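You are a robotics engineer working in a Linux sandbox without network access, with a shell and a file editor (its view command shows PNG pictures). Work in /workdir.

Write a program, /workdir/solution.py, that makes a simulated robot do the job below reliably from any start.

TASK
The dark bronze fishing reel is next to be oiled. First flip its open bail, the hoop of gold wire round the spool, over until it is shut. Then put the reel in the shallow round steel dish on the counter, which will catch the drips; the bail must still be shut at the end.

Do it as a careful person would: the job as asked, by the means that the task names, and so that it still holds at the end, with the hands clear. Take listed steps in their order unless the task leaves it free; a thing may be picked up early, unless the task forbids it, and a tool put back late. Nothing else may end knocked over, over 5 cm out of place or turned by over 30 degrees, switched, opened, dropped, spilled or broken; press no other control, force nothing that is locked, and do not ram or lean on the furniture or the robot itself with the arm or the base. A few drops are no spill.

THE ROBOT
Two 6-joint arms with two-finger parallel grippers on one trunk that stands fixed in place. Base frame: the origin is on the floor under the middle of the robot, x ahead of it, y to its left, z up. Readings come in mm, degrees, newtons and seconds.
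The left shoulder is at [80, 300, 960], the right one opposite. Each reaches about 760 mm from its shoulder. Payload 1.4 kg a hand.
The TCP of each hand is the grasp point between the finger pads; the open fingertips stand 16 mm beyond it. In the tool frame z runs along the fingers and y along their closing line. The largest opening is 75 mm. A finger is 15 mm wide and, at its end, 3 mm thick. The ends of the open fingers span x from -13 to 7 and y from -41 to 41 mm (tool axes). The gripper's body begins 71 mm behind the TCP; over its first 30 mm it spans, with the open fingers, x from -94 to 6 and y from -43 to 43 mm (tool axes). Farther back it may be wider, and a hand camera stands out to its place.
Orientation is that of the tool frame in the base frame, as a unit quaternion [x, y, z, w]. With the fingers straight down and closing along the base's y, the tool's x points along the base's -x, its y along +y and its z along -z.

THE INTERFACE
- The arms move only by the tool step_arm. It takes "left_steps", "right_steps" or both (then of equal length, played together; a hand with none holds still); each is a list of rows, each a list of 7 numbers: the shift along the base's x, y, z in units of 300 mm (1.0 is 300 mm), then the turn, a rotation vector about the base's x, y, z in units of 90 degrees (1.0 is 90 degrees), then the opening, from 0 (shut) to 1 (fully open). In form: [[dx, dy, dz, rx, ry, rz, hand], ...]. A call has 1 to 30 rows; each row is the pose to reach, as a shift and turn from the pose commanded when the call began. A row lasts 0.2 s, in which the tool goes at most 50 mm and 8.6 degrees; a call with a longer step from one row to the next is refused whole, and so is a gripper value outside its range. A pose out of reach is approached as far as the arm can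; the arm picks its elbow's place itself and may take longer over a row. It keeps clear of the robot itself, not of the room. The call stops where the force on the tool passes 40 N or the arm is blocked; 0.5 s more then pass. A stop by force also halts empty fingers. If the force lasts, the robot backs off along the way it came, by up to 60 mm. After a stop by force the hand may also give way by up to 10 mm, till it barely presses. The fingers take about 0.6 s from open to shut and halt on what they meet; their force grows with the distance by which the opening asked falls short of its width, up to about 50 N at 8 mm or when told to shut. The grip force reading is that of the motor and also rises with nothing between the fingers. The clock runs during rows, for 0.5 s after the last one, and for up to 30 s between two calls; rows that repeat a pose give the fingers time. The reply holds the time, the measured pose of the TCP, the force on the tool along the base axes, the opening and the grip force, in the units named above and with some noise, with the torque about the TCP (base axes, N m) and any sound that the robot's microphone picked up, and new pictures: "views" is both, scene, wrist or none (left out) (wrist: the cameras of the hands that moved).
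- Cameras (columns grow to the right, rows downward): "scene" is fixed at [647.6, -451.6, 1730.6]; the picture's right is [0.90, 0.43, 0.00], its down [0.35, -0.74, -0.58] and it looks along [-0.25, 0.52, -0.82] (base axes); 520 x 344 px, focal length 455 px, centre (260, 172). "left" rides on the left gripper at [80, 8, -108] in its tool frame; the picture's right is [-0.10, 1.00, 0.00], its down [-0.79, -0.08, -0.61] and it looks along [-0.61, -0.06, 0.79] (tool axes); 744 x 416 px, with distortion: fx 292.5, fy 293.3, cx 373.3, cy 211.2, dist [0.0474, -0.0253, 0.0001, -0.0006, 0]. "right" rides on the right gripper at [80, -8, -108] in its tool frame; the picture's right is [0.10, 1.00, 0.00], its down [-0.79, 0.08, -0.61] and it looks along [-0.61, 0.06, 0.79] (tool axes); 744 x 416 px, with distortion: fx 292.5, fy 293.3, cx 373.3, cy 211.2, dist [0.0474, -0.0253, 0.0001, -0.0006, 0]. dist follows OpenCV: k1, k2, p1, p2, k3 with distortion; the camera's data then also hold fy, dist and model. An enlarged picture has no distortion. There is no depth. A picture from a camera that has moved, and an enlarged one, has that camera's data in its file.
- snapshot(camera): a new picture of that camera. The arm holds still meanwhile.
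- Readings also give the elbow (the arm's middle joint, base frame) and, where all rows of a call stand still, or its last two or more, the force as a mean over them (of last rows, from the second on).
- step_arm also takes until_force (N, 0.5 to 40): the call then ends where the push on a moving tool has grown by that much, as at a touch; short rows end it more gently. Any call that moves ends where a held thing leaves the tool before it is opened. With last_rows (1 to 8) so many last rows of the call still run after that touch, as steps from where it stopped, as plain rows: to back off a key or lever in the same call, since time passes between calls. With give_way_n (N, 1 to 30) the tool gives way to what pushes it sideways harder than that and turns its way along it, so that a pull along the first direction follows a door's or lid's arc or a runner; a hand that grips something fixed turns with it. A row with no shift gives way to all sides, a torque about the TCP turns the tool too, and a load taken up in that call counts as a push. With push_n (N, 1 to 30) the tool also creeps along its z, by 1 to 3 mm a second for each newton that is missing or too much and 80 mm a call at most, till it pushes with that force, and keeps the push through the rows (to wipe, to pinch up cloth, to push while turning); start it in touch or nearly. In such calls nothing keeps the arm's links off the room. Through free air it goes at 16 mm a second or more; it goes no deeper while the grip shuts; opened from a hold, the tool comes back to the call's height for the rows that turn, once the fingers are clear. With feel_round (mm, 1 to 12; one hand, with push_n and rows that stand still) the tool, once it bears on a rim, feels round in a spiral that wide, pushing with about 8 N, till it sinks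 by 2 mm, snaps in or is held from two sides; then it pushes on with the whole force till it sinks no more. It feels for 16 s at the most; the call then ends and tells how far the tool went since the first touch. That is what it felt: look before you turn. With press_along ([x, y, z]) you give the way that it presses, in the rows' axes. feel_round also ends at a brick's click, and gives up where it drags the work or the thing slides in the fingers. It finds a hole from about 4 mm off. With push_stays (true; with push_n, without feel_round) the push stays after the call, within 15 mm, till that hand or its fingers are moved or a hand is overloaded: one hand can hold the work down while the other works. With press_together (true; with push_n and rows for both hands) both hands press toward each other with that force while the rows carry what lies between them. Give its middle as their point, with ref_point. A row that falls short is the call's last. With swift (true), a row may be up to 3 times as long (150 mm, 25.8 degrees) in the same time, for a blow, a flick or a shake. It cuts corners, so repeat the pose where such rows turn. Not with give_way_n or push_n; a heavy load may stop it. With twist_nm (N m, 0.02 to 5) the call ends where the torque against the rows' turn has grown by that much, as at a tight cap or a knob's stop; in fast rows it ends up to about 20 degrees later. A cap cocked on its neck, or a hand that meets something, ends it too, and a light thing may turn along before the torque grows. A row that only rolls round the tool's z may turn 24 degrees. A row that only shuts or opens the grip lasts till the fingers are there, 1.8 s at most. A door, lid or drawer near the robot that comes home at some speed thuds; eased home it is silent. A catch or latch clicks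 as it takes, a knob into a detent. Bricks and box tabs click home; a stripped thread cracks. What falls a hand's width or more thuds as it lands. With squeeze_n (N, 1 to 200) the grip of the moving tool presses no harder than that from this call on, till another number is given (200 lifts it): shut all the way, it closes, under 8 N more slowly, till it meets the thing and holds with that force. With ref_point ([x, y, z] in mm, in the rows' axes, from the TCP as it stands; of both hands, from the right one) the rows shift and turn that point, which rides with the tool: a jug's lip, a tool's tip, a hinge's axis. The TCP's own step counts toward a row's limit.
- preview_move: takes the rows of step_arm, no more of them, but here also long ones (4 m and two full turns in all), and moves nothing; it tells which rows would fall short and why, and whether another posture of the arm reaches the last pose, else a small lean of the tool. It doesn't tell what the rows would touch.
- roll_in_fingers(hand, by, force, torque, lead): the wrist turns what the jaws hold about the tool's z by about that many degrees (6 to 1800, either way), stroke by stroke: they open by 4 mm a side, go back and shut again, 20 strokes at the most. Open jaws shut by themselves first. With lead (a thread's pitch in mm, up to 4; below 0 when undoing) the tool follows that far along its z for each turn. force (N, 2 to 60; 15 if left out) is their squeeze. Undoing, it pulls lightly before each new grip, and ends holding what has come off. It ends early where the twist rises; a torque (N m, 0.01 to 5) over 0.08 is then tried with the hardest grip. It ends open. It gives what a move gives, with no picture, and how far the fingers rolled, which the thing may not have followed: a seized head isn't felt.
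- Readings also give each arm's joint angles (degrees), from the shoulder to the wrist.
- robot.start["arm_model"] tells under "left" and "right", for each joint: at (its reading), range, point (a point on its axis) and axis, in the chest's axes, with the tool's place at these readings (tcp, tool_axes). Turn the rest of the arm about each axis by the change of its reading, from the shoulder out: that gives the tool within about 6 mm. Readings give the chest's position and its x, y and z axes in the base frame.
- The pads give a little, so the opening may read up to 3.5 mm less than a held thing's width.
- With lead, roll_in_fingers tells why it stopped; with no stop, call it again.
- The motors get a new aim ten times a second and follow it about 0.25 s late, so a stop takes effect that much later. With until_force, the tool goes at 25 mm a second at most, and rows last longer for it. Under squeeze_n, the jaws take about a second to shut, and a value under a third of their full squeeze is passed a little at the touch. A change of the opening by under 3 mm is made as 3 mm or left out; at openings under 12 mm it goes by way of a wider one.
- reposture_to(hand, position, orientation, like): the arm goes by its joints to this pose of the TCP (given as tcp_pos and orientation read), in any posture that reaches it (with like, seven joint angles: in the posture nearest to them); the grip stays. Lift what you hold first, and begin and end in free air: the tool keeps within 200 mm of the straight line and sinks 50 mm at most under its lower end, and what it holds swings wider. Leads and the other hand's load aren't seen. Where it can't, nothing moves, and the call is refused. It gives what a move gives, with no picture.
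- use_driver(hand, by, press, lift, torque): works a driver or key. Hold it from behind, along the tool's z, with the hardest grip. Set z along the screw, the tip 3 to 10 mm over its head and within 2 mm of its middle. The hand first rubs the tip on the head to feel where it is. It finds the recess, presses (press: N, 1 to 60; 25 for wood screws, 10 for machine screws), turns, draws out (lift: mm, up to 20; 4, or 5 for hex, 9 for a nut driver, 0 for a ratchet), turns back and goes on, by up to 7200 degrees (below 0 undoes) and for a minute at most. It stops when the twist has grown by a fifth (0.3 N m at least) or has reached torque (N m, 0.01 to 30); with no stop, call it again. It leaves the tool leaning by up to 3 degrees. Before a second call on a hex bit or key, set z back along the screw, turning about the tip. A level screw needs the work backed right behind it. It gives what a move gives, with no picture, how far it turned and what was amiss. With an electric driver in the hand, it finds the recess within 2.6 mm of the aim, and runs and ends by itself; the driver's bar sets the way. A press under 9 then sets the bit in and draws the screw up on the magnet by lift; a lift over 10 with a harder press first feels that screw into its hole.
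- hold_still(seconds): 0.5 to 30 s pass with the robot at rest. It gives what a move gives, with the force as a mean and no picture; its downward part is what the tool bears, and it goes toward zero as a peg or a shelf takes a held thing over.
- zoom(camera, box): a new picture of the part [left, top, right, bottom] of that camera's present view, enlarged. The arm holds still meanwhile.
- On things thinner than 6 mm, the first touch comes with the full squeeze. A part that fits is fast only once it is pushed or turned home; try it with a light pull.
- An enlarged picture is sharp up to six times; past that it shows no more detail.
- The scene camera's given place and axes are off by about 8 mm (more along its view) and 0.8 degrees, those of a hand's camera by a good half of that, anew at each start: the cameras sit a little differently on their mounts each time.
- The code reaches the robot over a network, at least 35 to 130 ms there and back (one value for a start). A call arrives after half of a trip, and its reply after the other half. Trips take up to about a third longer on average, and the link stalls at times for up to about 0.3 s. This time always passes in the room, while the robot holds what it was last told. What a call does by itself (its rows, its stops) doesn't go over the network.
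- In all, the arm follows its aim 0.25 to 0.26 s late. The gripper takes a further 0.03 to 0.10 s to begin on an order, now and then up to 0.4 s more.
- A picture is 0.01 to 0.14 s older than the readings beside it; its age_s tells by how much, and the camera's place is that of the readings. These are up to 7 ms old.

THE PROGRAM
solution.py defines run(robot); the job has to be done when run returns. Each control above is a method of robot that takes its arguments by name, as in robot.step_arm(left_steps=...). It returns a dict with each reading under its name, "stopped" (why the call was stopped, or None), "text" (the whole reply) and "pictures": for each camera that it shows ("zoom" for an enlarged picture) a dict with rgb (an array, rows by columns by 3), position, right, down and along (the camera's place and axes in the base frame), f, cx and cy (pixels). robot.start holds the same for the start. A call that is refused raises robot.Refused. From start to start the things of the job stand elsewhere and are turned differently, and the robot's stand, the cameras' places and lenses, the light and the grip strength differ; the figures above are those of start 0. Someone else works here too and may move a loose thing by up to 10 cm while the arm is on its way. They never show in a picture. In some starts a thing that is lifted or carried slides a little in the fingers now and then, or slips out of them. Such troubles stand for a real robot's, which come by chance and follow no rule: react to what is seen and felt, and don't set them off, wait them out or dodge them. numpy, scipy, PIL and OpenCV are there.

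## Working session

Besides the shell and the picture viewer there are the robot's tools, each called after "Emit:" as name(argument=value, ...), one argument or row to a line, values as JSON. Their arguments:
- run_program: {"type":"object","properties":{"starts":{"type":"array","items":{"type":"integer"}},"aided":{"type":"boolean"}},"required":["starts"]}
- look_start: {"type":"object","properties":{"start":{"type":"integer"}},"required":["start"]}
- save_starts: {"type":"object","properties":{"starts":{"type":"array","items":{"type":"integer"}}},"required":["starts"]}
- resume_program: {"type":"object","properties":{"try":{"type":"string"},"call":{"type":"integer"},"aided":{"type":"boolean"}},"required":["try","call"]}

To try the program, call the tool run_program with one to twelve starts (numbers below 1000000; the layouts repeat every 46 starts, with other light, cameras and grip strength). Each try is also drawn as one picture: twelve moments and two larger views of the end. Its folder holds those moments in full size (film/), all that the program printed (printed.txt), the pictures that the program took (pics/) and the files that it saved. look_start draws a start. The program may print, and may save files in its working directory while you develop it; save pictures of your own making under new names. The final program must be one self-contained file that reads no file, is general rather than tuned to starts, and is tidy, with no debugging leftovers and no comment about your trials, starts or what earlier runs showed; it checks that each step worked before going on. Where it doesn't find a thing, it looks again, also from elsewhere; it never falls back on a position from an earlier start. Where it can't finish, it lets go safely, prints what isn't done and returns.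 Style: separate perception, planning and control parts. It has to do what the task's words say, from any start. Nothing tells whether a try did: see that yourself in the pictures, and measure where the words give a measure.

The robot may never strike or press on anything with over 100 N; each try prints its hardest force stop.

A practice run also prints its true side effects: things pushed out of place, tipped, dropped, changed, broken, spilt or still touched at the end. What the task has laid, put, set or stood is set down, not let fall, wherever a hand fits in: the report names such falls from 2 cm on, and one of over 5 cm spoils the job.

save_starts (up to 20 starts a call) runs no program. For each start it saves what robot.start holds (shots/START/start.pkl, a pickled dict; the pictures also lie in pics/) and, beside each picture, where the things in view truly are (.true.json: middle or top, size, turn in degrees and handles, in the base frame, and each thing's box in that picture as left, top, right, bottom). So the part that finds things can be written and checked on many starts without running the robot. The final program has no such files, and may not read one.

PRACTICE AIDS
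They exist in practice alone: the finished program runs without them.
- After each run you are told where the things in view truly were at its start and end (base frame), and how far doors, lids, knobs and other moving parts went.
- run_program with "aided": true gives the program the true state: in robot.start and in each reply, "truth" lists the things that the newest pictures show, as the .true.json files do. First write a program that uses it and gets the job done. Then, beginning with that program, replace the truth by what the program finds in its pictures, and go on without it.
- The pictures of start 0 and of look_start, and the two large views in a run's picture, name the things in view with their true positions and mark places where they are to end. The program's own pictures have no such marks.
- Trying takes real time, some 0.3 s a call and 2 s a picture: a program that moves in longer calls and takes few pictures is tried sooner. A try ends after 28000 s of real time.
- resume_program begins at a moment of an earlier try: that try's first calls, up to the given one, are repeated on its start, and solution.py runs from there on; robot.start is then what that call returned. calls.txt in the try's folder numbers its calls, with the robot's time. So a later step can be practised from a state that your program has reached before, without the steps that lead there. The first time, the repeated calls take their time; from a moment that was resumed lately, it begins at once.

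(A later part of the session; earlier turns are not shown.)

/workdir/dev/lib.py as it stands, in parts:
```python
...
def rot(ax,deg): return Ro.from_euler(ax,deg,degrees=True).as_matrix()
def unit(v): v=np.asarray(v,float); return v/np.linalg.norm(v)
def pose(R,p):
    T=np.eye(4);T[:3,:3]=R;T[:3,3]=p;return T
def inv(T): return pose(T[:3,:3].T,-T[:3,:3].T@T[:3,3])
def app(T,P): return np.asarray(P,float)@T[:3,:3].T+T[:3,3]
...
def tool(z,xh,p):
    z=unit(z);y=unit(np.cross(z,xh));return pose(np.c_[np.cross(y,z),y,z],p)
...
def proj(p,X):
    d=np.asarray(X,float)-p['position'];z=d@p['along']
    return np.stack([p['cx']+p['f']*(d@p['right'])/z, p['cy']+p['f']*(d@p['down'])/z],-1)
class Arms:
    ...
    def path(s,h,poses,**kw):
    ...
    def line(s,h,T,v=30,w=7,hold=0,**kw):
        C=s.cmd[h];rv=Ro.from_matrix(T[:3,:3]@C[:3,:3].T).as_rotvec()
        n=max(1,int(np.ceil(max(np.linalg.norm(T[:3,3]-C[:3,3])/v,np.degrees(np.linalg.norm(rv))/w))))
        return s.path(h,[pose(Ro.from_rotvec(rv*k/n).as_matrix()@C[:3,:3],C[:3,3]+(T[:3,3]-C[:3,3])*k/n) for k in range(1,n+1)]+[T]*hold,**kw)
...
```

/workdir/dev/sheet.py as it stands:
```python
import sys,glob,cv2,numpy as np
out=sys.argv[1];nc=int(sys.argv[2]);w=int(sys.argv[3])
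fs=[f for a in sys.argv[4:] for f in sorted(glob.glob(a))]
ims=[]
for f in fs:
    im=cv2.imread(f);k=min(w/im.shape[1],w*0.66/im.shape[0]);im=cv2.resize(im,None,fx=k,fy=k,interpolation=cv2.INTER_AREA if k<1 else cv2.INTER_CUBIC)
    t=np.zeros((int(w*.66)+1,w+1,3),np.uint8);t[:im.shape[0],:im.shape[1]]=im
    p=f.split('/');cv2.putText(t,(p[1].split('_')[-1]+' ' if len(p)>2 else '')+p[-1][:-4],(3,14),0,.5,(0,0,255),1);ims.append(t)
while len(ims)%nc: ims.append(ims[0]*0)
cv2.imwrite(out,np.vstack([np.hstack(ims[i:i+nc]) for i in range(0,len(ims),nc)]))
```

Emit:
run_program(
  starts=[2,11],
  aided=true,
)

```text
start 2: the program ran to its end; ended at 174 s after 125 calls; force stops 0; side effects: none; picture: runs/009_start2/film.png
truly, at the start (base frame, mm): bronze reel bail middle [415.0, 27.0, 987.0], turned to 118.0 degrees (shut 0.0, open 118.0); bronze reel middle [475.0, 67.0, 949.0], turned 78.0 degrees; parts dish middle [396.0, -280.0, 911.0], turned -7.0 degrees; bronze reel anti-reverse switch middle [412.0, 83.0, 944.0], turned to -22.0 degrees (shut -22.0, open 22.0); bronze reel rotor middle [436.0, 62.0, 960.0], turned to -1.8 degrees (shut 0.0, open 360.0); bronze reel spool middle [438.0, 46.0, 980.0], turned 78.0 degrees; bronze reel drag knob middle [439.0, 28.0, 1002.0], turned 78.0 degrees; bronze reel crank middle [430.0, 40.0, 917.0], turned to -0.3 degrees (shut 0.0, open 360.0); bronze reel grip middle [420.0, -14.0, 917.0], turned to 1.9 degrees (shut 0.0, open 360.0)
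truly, at the end (base frame, mm): bronze reel bail middle [415.0, 27.0, 987.0], turned to 118.0 degrees (shut 0.0, open 118.0); bronze reel middle [475.0, 67.0, 949.0], turned 78.0 degrees; parts dish middle [396.0, -280.0, 911.0], turned -7.0 degrees; bronze reel anti-reverse switch middle [412.0, 83.0, 944.0], turned to -22.0 degrees (shut -22.0, open 22.0); bronze reel spool middle [438.0, 46.0, 980.0], turned 78.0 degrees; bronze reel drag knob middle [439.0, 28.0, 1002.0], turned 78.0 degrees; bronze reel rotor middle [436.0, 62.0, 960.0], turned to -1.8 degrees (shut 0.0, open 360.0); bronze reel crank middle [430.0, 40.0, 917.0], turned to -0.3 degrees (shut 0.0, open 360.0); bronze reel grip middle [420.0, -14.0, 917.0], turned to 1.9 degrees (shut 0.0, open 360.0)
truly, parts that move: bronze reel bail turns from 0 (shut) to 118 (open) degrees: 118 at the start, 118 to 118 on the way, 118 at the end; bronze reel anti-reverse switch turns from -22 (shut) to 22 (open) degrees: -22 at the start, -22 to -22 on the way, -22 at the end; bronze reel rotor turns from 0 (shut) to 360 (open) degrees: -1.8 at the start, -1.8 to -1.8 on the way, -1.8 at the end; bronze reel crank turns from 0 (shut) to 360 (open) degrees: -0.3 at the start, -0.3 to -0.3 on the way, -0.3 at the end; bronze reel grip turns from 0 (shut) to 360 (open) degrees: 1.9 at the start, 1.9 to 1.9 on the way, 1.9 at the end; small silver reel rotor turns from 0 (shut) to 360 (open) degrees: -0 at the start, -0 to -0 on the way, -0 at the end; small silver reel crank turns from 0 (shut) to 360 (open) degrees: -0 at the start, -0 to -0 on the way, -0 at the end; small silver reel grip turns from 0 (shut) to 360 (open) degrees: 0 at the start, 0 to 0 on the way, 0 at the end
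left [(8, 90), (8, 135), (35, 90), (35, 135), (35, 180), (65, 90), (65, 135), (65, 180), (65, 225)]
right [(8, 225), (8, 270), (35, 180), (35, 225), (35, 270), (65, 180), (65, 225), (65, 270)]

start 11: the program ran to its end; ended at 207 s after 139 calls; force stops 0; side effects: none; picture: runs/009_start11/film.png
truly, at the start (base frame, mm): bronze reel bail middle [526.0, 68.0, 987.0], turned to 118.0 degrees (shut 0.0, open 118.0); bronze reel middle [496.0, 2.0, 949.0], turned -69.0 degrees; parts dish middle [453.0, -157.0, 911.0], turned 43.0 degrees; bronze reel grip middle [500.0, 100.0, 917.0], turned to 1.9 degrees (shut 0.0, open 360.0); bronze reel drag knob middle [505.0, 55.0, 1002.0], turned -69.0 degrees; bronze reel spool middle [517.0, 40.0, 980.0], turned -69.0 degrees; bronze reel crank middle [520.0, 49.0, 917.0], turned to -0.3 degrees (shut 0.0, open 360.0); bronze reel rotor middle [526.0, 27.0, 960.0], turned to -1.7 degrees (shut 0.0, open 360.0)
truly, at the end (base frame, mm): bronze reel bail middle [526.0, 68.0, 987.0], turned to 118.0 degrees (shut 0.0, open 118.0); bronze reel middle [496.0, 2.0, 949.0], turned -69.0 degrees; parts dish middle [453.0, -157.0, 911.0], turned 43.0 degrees; bronze reel drag knob middle [505.0, 55.0, 1002.0], turned -69.0 degrees; bronze reel spool middle [517.0, 40.0, 980.0], turned -69.0 degrees; bronze reel grip middle [500.0, 100.0, 917.0], turned to 1.9 degrees (shut 0.0, open 360.0); bronze reel rotor middle [526.0, 27.0, 960.0], turned to -1.7 degrees (shut 0.0, open 360.0); bronze reel crank middle [520.0, 49.0, 917.0], turned to -0.3 degrees (shut 0.0, open 360.0)
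truly, parts that move: bronze reel bail turns from 0 (shut) to 118 (open) degrees: 118 at the start, 118 to 118 on the way, 118 at the end; bronze reel grip turns from 0 (shut) to 360 (open) degrees: 1.9 at the start, 1.9 to 1.9 on the way, 1.9 at the end; bronze reel crank turns from 0 (shut) to 360 (open) degrees: -0.3 at the start, -0.3 to -0.3 on the way, -0.3 at the end; bronze reel rotor turns from 0 (shut) to 360 (open) degrees: -1.7 at the start, -1.7 to -1.7 on the way, -1.7 at the end; small silver reel rotor turns from 0 (shut) to 360 (open) degrees: -0 at the start, -0 to -0 on the way, -0 at the end; small silver reel bail turns from 0 (shut) to 118 (open) degrees: -0 at the start, -0 to -0 on the way, -0 at the end; small silver reel crank turns from 0 (shut) to 360 (open) degrees: -0 at the start, -0 to -0 on the way, -0 at the end; small silver reel grip turns from 0 (shut) to 360 (open) degrees: 0 at the start, 0 to 0 on the way, 0 at the end
left [(8, 90), (8, 135), (8, 180), (35, 90), (35, 135), (35, 180), (65, 90), (65, 135), (65, 180), (65, 225)]
right [(8, 180), (8, 225), (8, 270), (35, 180), (35, 225), (35, 270), (65, 180), (65, 225), (65, 270)]
```

```bash
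cd /workdir; python3 dev/sheet.py viz/a.png 5 380 'runs/009_start2/pics/*zoom.png' 'runs/009_start11/pics/*zoom.png'
```

```text
(no output)
```

View /workdir/viz/a.png

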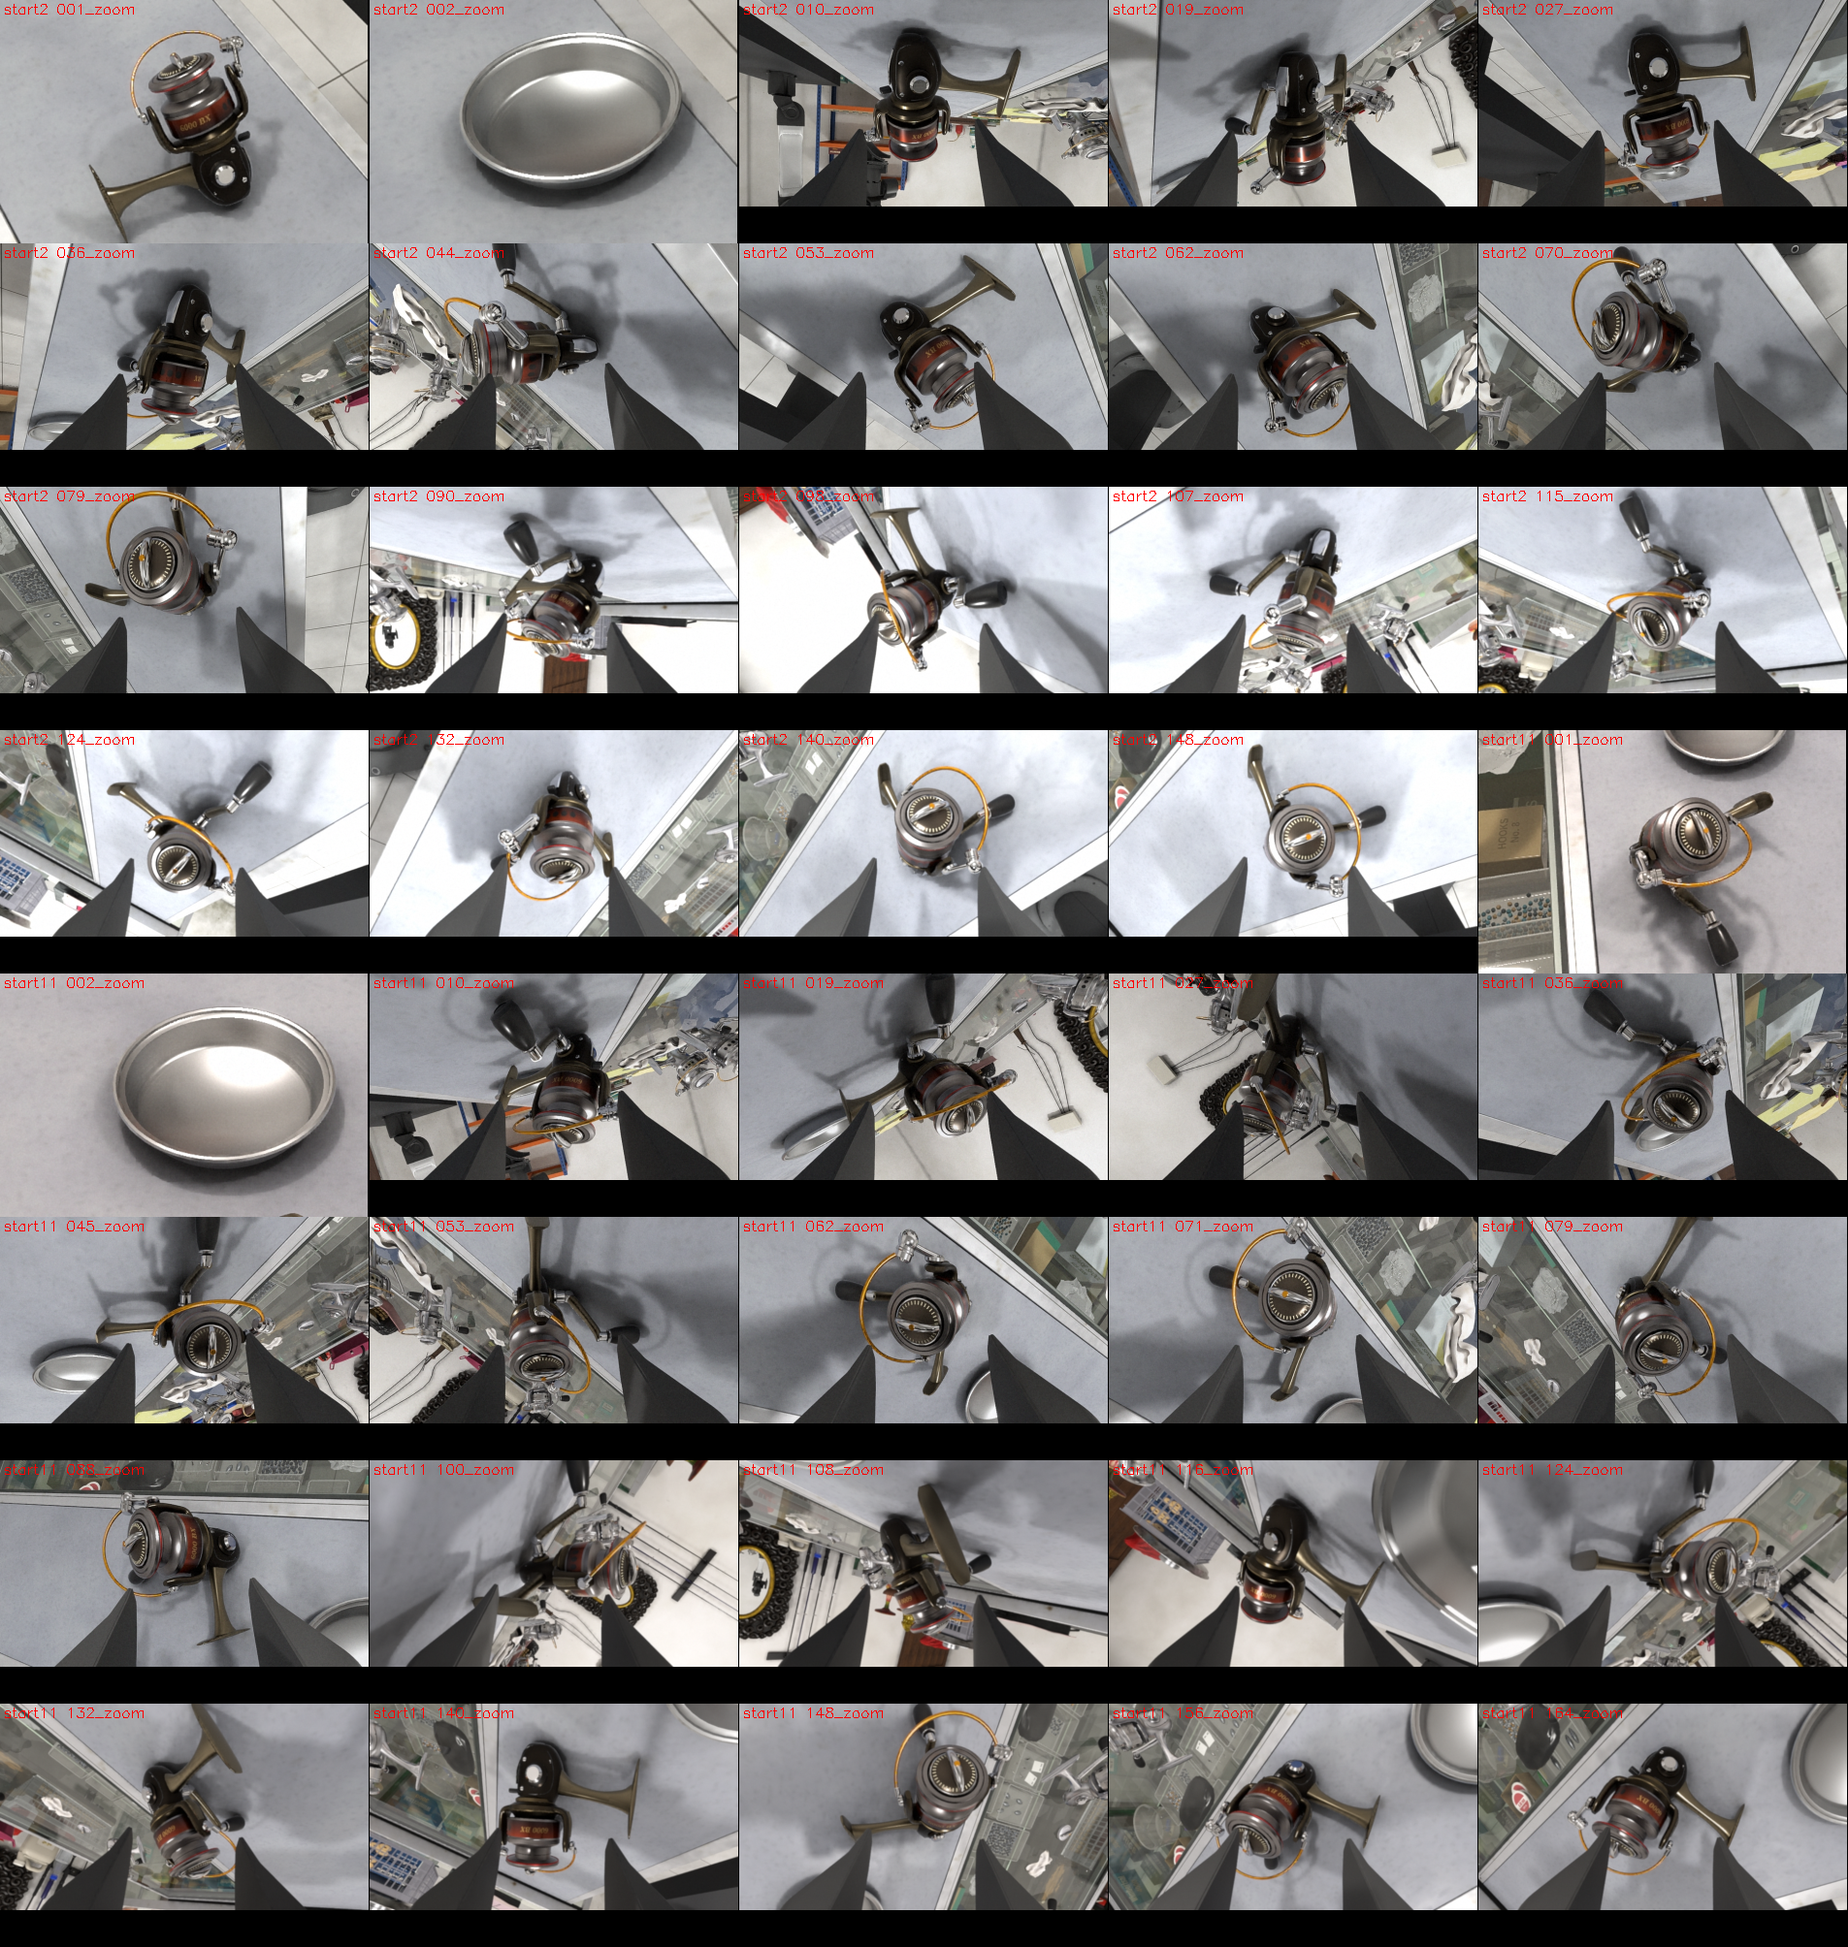

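```bash
cd /workdir; cat > dev/rect.py <<'E'
import sys;sys.path.insert(0,'dev')
from lib import *
V=pickle.load(open('runs/009_start2/views.pkl','rb'))+pickle.load(open('runs/009_start11/views.pkl','rb'))
for i,(Q,p) in enumerate(V): print(i,np.round(unit(app(inv(Q),p['position'])),2).tolist(),end='; ')
def rect(i,a,b,ra,rb,k=5.5,off=0):
    Q,p=V[i];A,B=np.meshgrid(np.arange(ra[0],ra[1],1/k),np.arange(rb[1],rb[0],-1/k))
    X=np.zeros(A.shape+(3,))+off;X[...,a]=A;X[...,b]=B
    uv=proj(p,app(Q,X)).astype(np.float32)-.5
    im=cv2.remap(p['rgb'][:,:,::-1],uv[...,0],uv[...,1],cv2.INTER_CUBIC);im=(255*(im/255.)**.65).astype(np.uint8)
    o=im.copy()
    for x in range(ra[0],ra[1],10): cv2.line(o,(int((x-ra[0])*k),0),(int((x-ra[0])*k),9999),(255,100,0) if x else (0,0,255),1)
    for y in range(rb[0],rb[1],10): cv2.line(o,(0,int((rb[1]-y)*k)),(9999,int((rb[1]-y)*k)),(255,100,0) if y else (0,0,255),1)
    im=cv2.addWeighted(im,.7,o,.3,0)
    for x in range(ra[0],ra[1],20): cv2.putText(im,str(x),(int((x-ra[0])*k),12),0,.45,(0,0,200),1)
    for y in range(rb[0],rb[1],20): cv2.putText(im,str(y),(0,int((rb[1]-y)*k)),0,.45,(0,0,200),1)
    return im
cv2.imwrite('viz/a.png',np.hstack([rect(0,0,2,(-60,110),(-80,90)),rect(13,1,2,(-110,40),(-80,90))]))
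E
python3 dev/rect.py
```

```text
0 [0.1, 0.94, 0.33]; 1 [-0.07, 0.84, -0.54]; 2 [-0.78, 0.5, -0.38]; 3 [-0.12, 0.99, -0.07]; 4 [-0.71, 0.71, 0.06]; 5 [-0.88, 0.19, 0.43]; 6 [-0.13, 0.88, 0.45]; 7 [-0.43, 0.73, 0.53]; 8 [-0.52, 0.47, 0.72]; 9 [-0.36, 0.25, 0.9]; 10 [-0.6, -0.62, 0.51]; 11 [0.11, -0.7, 0.7]; 12 [-0.89, 0.19, 0.42]; 13 [-0.56, -0.24, 0.79]; 14 [0.04, -0.31, 0.95]; 15 [-0.52, 0.47, 0.71]; 16 [-0.36, 0.25, 0.9]; 17 [-0.04, 0.19, 0.98]; 18 [-0.43, 0.01, 0.9]; 19 [-0.42, -0.68, 0.6]; 20 [0.31, -0.64, 0.71]; 21 [0.86, -0.22, 0.47]; 22 [-0.41, -0.29, 0.86]; 23 [0.21, -0.27, 0.94]; 24 [0.67, 0.09, 0.74]; 25 [-0.28, 0.22, 0.94]; 26 [0.05, 0.22, 0.97]; 27 [0.29, 0.41, 0.87]; 28 [0.32, 0.67, 0.67]; 29 [0.86, -0.23, 0.46]; 30 [0.94, 0.35, 0.01]; 31 [0.48, 0.78, -0.41]; 32 [0.67, 0.08, 0.74]; 33 [0.74, 0.57, 0.36]; 34 [0.34, 0.94, 0.02]; 35 [0.29, 0.4, 0.87]; 36 [0.32, 0.66, 0.67]; 37 [0.11, 0.86, 0.5]; 
```

View /workdir/viz/a.png

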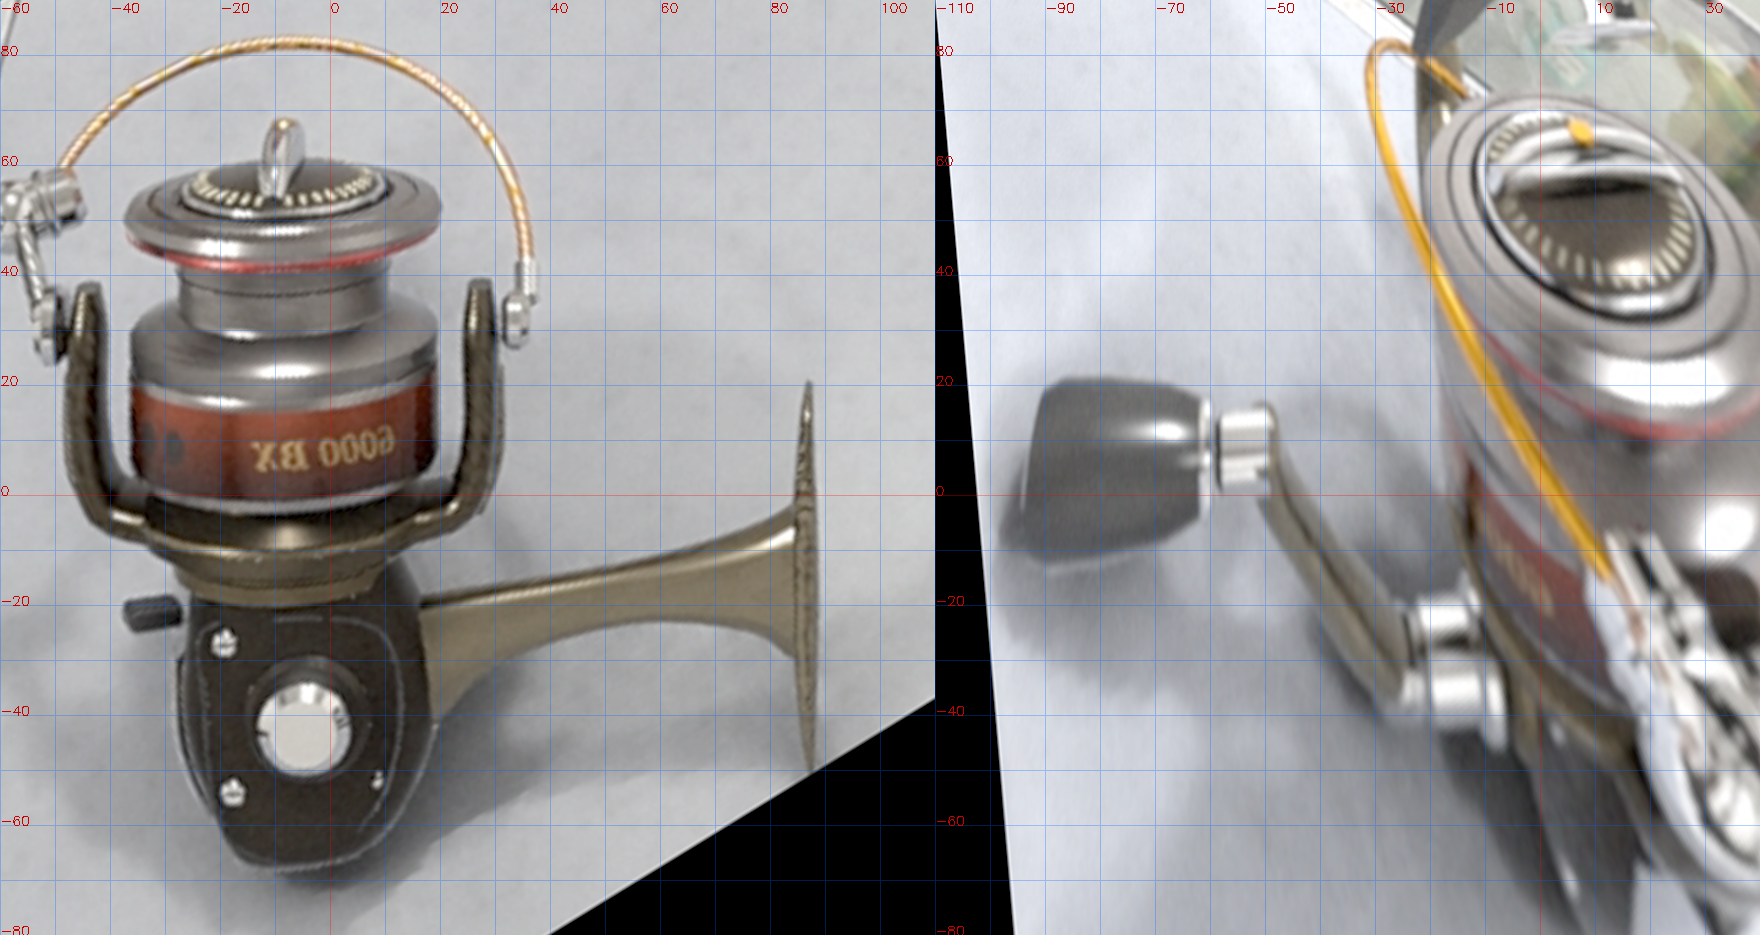

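```bash
cd /workdir; cat > dev/model0.py <<'E'
# (part, axis, roundness exponent, [(x,y,z,ra,rb,material)...])
BLACK,BRONZE,STEEL,RED,GOLD,CHROME,KNOB=range(1,8)
SHAPE=[
('body','z',3,[(3,0,-70,6,4,BLACK),(3,0,-68,11,8,BLACK),(3,0,-62,16,11,BLACK),(3.5,0,-52,20.5,13,BLACK),(4,0,-40,23,14,BLACK),(4,0,-28,22.5,14,BLACK),(2,0,-15,19,15,BLACK)]),
('body','y',2,[(5.6,12,-36.6,12,12,BLACK),(5.6,17,-36.6,10,10,CHROME),(5.6,17.2,-36.6,8.5,8.5,CHROME),(5.6,21,-36.6,8,8,CHROME)]),
('stem','x',2.4,[(24,0,-32,6,12,BRONZE),(35,0,-27.5,5,7,BRONZE),(50,0,-23,4.5,4.5,BRONZE),(68,0,-20.5,4.5,4.5,BRONZE),(84,0,-19,5,8,BRONZE),(93,0,-18,6,14,BRONZE)]),
('foot','z',3,[(95,0,-52,0.8,4.5,BRONZE),(95,0,-44,1.3,7,BRONZE),(95,0,-17,2.3,7.5,BRONZE),(95,0,11,1.3,7,BRONZE),(95,0,19,0.8,4.5,BRONZE)]),
('switch','x',2,[(-29,4,-23,3,3,BLACK),(-19,0.7,-22.5,2.5,2.5,BLACK)]),
('crank','y',2,[(5.6,-36,-36.6,5.5,5.5,CHROME),(5.6,-19,-36.6,6.5,6.5,BLACK),(5.6,-18.8,-36.6,10,10,BLACK),(5.6,-12,-36.6,12,12,BLACK)]),
('crank','z',2.4,[(6,-37,-40,4.5,3,BRONZE),(4.5,-39,-29,4.5,3.5,BRONZE),(1,-50,-9,4,3.5,BRONZE),(-2.5,-59,11,4,3,BRONZE),(-4,-60,21,3.5,2,BRONZE)]),
('grip','y',2,[(-3.4,-104,17.3,6,6,BLACK),(-3.4,-101,17.3,9.5,9.5,BLACK),(-3.4,-92,17.3,10.5,10.5,BLACK),(-3.4,-80,17.3,9,9,BLACK),(-3.4,-72,17.3,6.5,6.5,CHROME),(-3.4,-70,17.3,4.5,4.5,CHROME),(-3.4,-62,17.3,4.5,4.5,CHROME)]),
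('rotor','z',2,[(0,0,-16,19,19,BRONZE),(0,0,-10,20,20,BRONZE),(0,0,-6,24,24,BRONZE),(0,0,-2,25,25,BRONZE),(0,0,5,21,21,BRONZE)]),
('rotor','z',3,[(24,0,-9,6,8,BRONZE),(32,0,-3,6,9,BRONZE),(35.5,0,6,4,8.5,BRONZE),(36,0,28,3.3,7.5,BRONZE),(35.5,0,36,1.5,4,BRONZE)]),
('rotor','z',3,[(-24,0,-9,6,8,BRONZE),(-32,0,-3,6,9,BRONZE),(-35.5,0,6,4,8.5,BRONZE),(-36,0,28,3.3,7.5,BRONZE),(-35.5,0,36,1.5,4,BRONZE)]),
('spool','z',2,[(0,0,5,27.5,27.5,STEEL),(0,0,7,28,28,RED),(0,0,22,28,28,STEEL),(0,0,28,27.8,27.8,STEEL),(0,0,34,19,19,STEEL),(0,0,45,19,19,STEEL),(0,0,46.5,28,28,RED),(0,0,48,28.7,28.7,STEEL),(0,0,51,28,28,STEEL),(0,0,54,22,22,STEEL),(0,0,54.3,18.3,18.3,KNOB),(0,0,57.5,15,15,KNOB),(0,0,59,5,5,KNOB)]),
('knob','y',2,[(0,-16,58,1.5,2,CHROME),(0,-9,60,3,4.5,CHROME),(0,0,61,3.5,5.3,CHROME),(0,9,60,3,4.5,CHROME),(0,16,58,1.5,2,CHROME)]),
# bail: frame at the hinge, z towards the top of the hoop
('bail','x',2,[(40,0,0,4,4,CHROME),(44.5,0,0,4,4,CHROME)]),
('bail','x',2,[(-45,0,0,5.5,5.5,CHROME),(-40,0,0,6,6,CHROME)]),
('bail','z',2,[(-43,0,0,2,4,CHROME),(-47,0,28,2.3,3,CHROME)]),
('bail','x',2,[(-53,0,32,3,3,CHROME),(-50,0,32,5.5,5.5,CHROME),(-44,0,32,5,5,CHROME),(-36,0,32,5,5,CHROME)]),
('wire','t',2,[(43,0,2,1.8,1.8,CHROME),(43.5,0,12,1.2,1.2,GOLD),(41,0,25,1.2,1.2,GOLD),(35,0,38,1.2,1.2,GOLD),(25,0,49,1.2,1.2,GOLD),(12,0,55.5,1.2,1.2,GOLD),(-3,0,57,1.2,1.2,GOLD),(-17,0,54,1.2,1.2,GOLD),(-29,0,46.5,1.2,1.2,GOLD),(-38,0,36,1.2,1.2,GOLD)]),
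]
E
cat > dev/vis.py <<'E'
import sys;sys.path.insert(0,'dev')
from lib import *
from model0 import *
import scipy.ndimage as ndi
HINGE=np.array([0,0,29.7])
def bail_frame(a): return pose(rot('x',a-76.6),HINGE)
def loft(axis,power,rows,n):
    rows=np.asarray(rows,float);t=np.arange(n)*2*np.pi/n
    c,s=np.cos(t),np.sin(t);k=(abs(c)**power+abs(s)**power)**(-1/power);c,s=c*k,s*k
    if axis=='t':
        d=np.gradient(rows[:,:3],axis=0);d/=np.linalg.norm(d,axis=1)[:,None]
        v=np.tile([0,1.,0],(len(rows),1));u=np.cross(v,d)
    else:
        u,v={'x':([0,1,0],[0,0,1]),'y':([-1,0,0],[0,0,1]),'z':([1,0,0],[0,1,0])}[axis]
        u=np.tile(u,(len(rows),1));v=np.tile(v,(len(rows),1))
        if axis=='y': pass
    rings=rows[:,None,:3]+c[None,:,None]*(u*rows[:,3:4])[:,None]+s[None,:,None]*(v*rows[:,4:5])[:,None]
    ends=[np.tile(rows[i,:3],(1,n,1)) for i in (0,-1)]
    rings=np.concatenate([ends[0],rings,ends[1]])
    nx=np.roll(rings,-1,1)
    quads=np.stack([rings[:-1],nx[:-1],nx[1:],rings[1:]],2).reshape(-1,4,3)
    mat=np.repeat(np.r_[rows[0,5],rows[:,5]],n).astype(int)
    nrm=np.cross(quads[:,2]-quads[:,0],quads[:,3]-quads[:,1])
    if (nrm*(quads.mean(1)-rows[:,:3].mean(0))).sum()<0: quads=quads[:,::-1]
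    return quads,mat
SIDES={'spool':32,'wire':6,'knob':8,'switch':8,'bail':10}
def mesh(shape,bail,ns=None):
    Qs,Ms,Ps=[],[],[]
    for i,(part,axis,power,rows) in enumerate(shape):
        q,m=loft(axis,power,rows,SIDES.get(part,16))
        if part in('bail','wire'): q=app(bail_frame(bail),q)
        Qs.append(q);Ms.append(m);Ps.append(np.full(len(m),i))
    return np.concatenate(Qs),np.concatenate(Ms),np.concatenate(Ps)
class View:
    """virtual pinhole camera aimed at a point"""
    def __init__(s,p,centre,radius,size):
        R=np.c_[p['right'],p['down'],p['along']];U,_,W=np.linalg.svd(R);R=U@W
        d=np.asarray(centre)-p['position'];s.T=tool(d,R[:,0],p['position'])
        s.f=size/2/radius*np.linalg.norm(d);s.n=size;s.c=(size-1)/2
        g=(np.arange(size)-s.c)/s.f;ray=np.stack([*np.meshgrid(g,g),np.ones((size,size))],-1)@(R.T@s.T[:3,:3]).T
        x,y=ray[...,0]/ray[...,2],ray[...,1]/ray[...,2]
        if 'dist' in p:
            k1,k2,p1,p2,k3=p['dist'];r=x*x+y*y;k=1+r*(k1+r*(k2+r*k3));x,y=x*k+2*p1*x*y+p2*(r+2*x*x),y*k+p1*(r+2*y*y)+2*p2*x*y
        u=(x*p['f']+p['cx']-.5).astype(np.float32);v=(y*p.get('fy',p['f'])+p['cy']-.5).astype(np.float32)
        src=p['rgb'].astype(np.float32);sg=.4*p['f']/s.f
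        if sg>.5: src=cv2.GaussianBlur(src,(0,0),sg)
        s.rgb=cv2.remap(src,u,v,cv2.INTER_LINEAR,borderMode=cv2.BORDER_REPLICATE)
        h,w=src.shape[:2];s.valid=(u>=0)&(v>=0)&(u<=w-1)&(v<=h-1)&(ray[...,2]>0)
    def px(s,P): return P[...,:2]/P[...,2:]*s.f+s.c
    def render(s,quads,X):
        P=app(X,quads);c=P.mean(1);nrm=np.cross(P[:,2]-P[:,0],P[:,3]-P[:,1])
        idx=np.flatnonzero((nrm*c).sum(1)<0);idx=idx[np.argsort(-c[idx,2])]
        uv=np.round(s.px(P)*16).astype(np.int32);im=np.full((s.n,s.n),-1,np.int32)
        for i in idx: cv2.fillConvexPoly(im,uv[i],int(i),8,4)
        return im,c
def overlay(v,M,X,k=1):
    im,c=v.render(M[0],X);lab=np.where(im>=0,M[1][im]+M[2][im]*10,0)
    e=(lab!=np.roll(lab,1,0))|(lab!=np.roll(lab,1,1))
    o=(255*(v.rgb[:,:,::-1]/max(v.rgb.max(),1))**.7).astype(np.uint8);o[~v.valid]//=2;o[e]=o[e]//2+np.array([0,127,0],np.uint8)
    return o
def sheet(ims,nc,name='viz/a.png'):
    ims=list(ims)
    while len(ims)%nc: ims.append(ims[0]*0)
    cv2.imwrite(name,np.vstack([np.hstack(ims[i:i+nc]) for i in range(0,len(ims),nc)]))
if __name__=='__main__':
    V=pickle.load(open('runs/009_start2/views.pkl','rb'))+pickle.load(open('runs/009_start11/views.pkl','rb'))
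    M=mesh(SHAPE,118);ims=[]
    for i in (0,18,12,14,24,34,17,5,32):
        Q,p=V[i];v=View(p,app(Q,[10,-10,0]),115,560);ims.append(overlay(v,M,inv(v.T)@Q))
    sheet(ims,3)
E
python3 dev/vis.py
```

```text
(no output)
```

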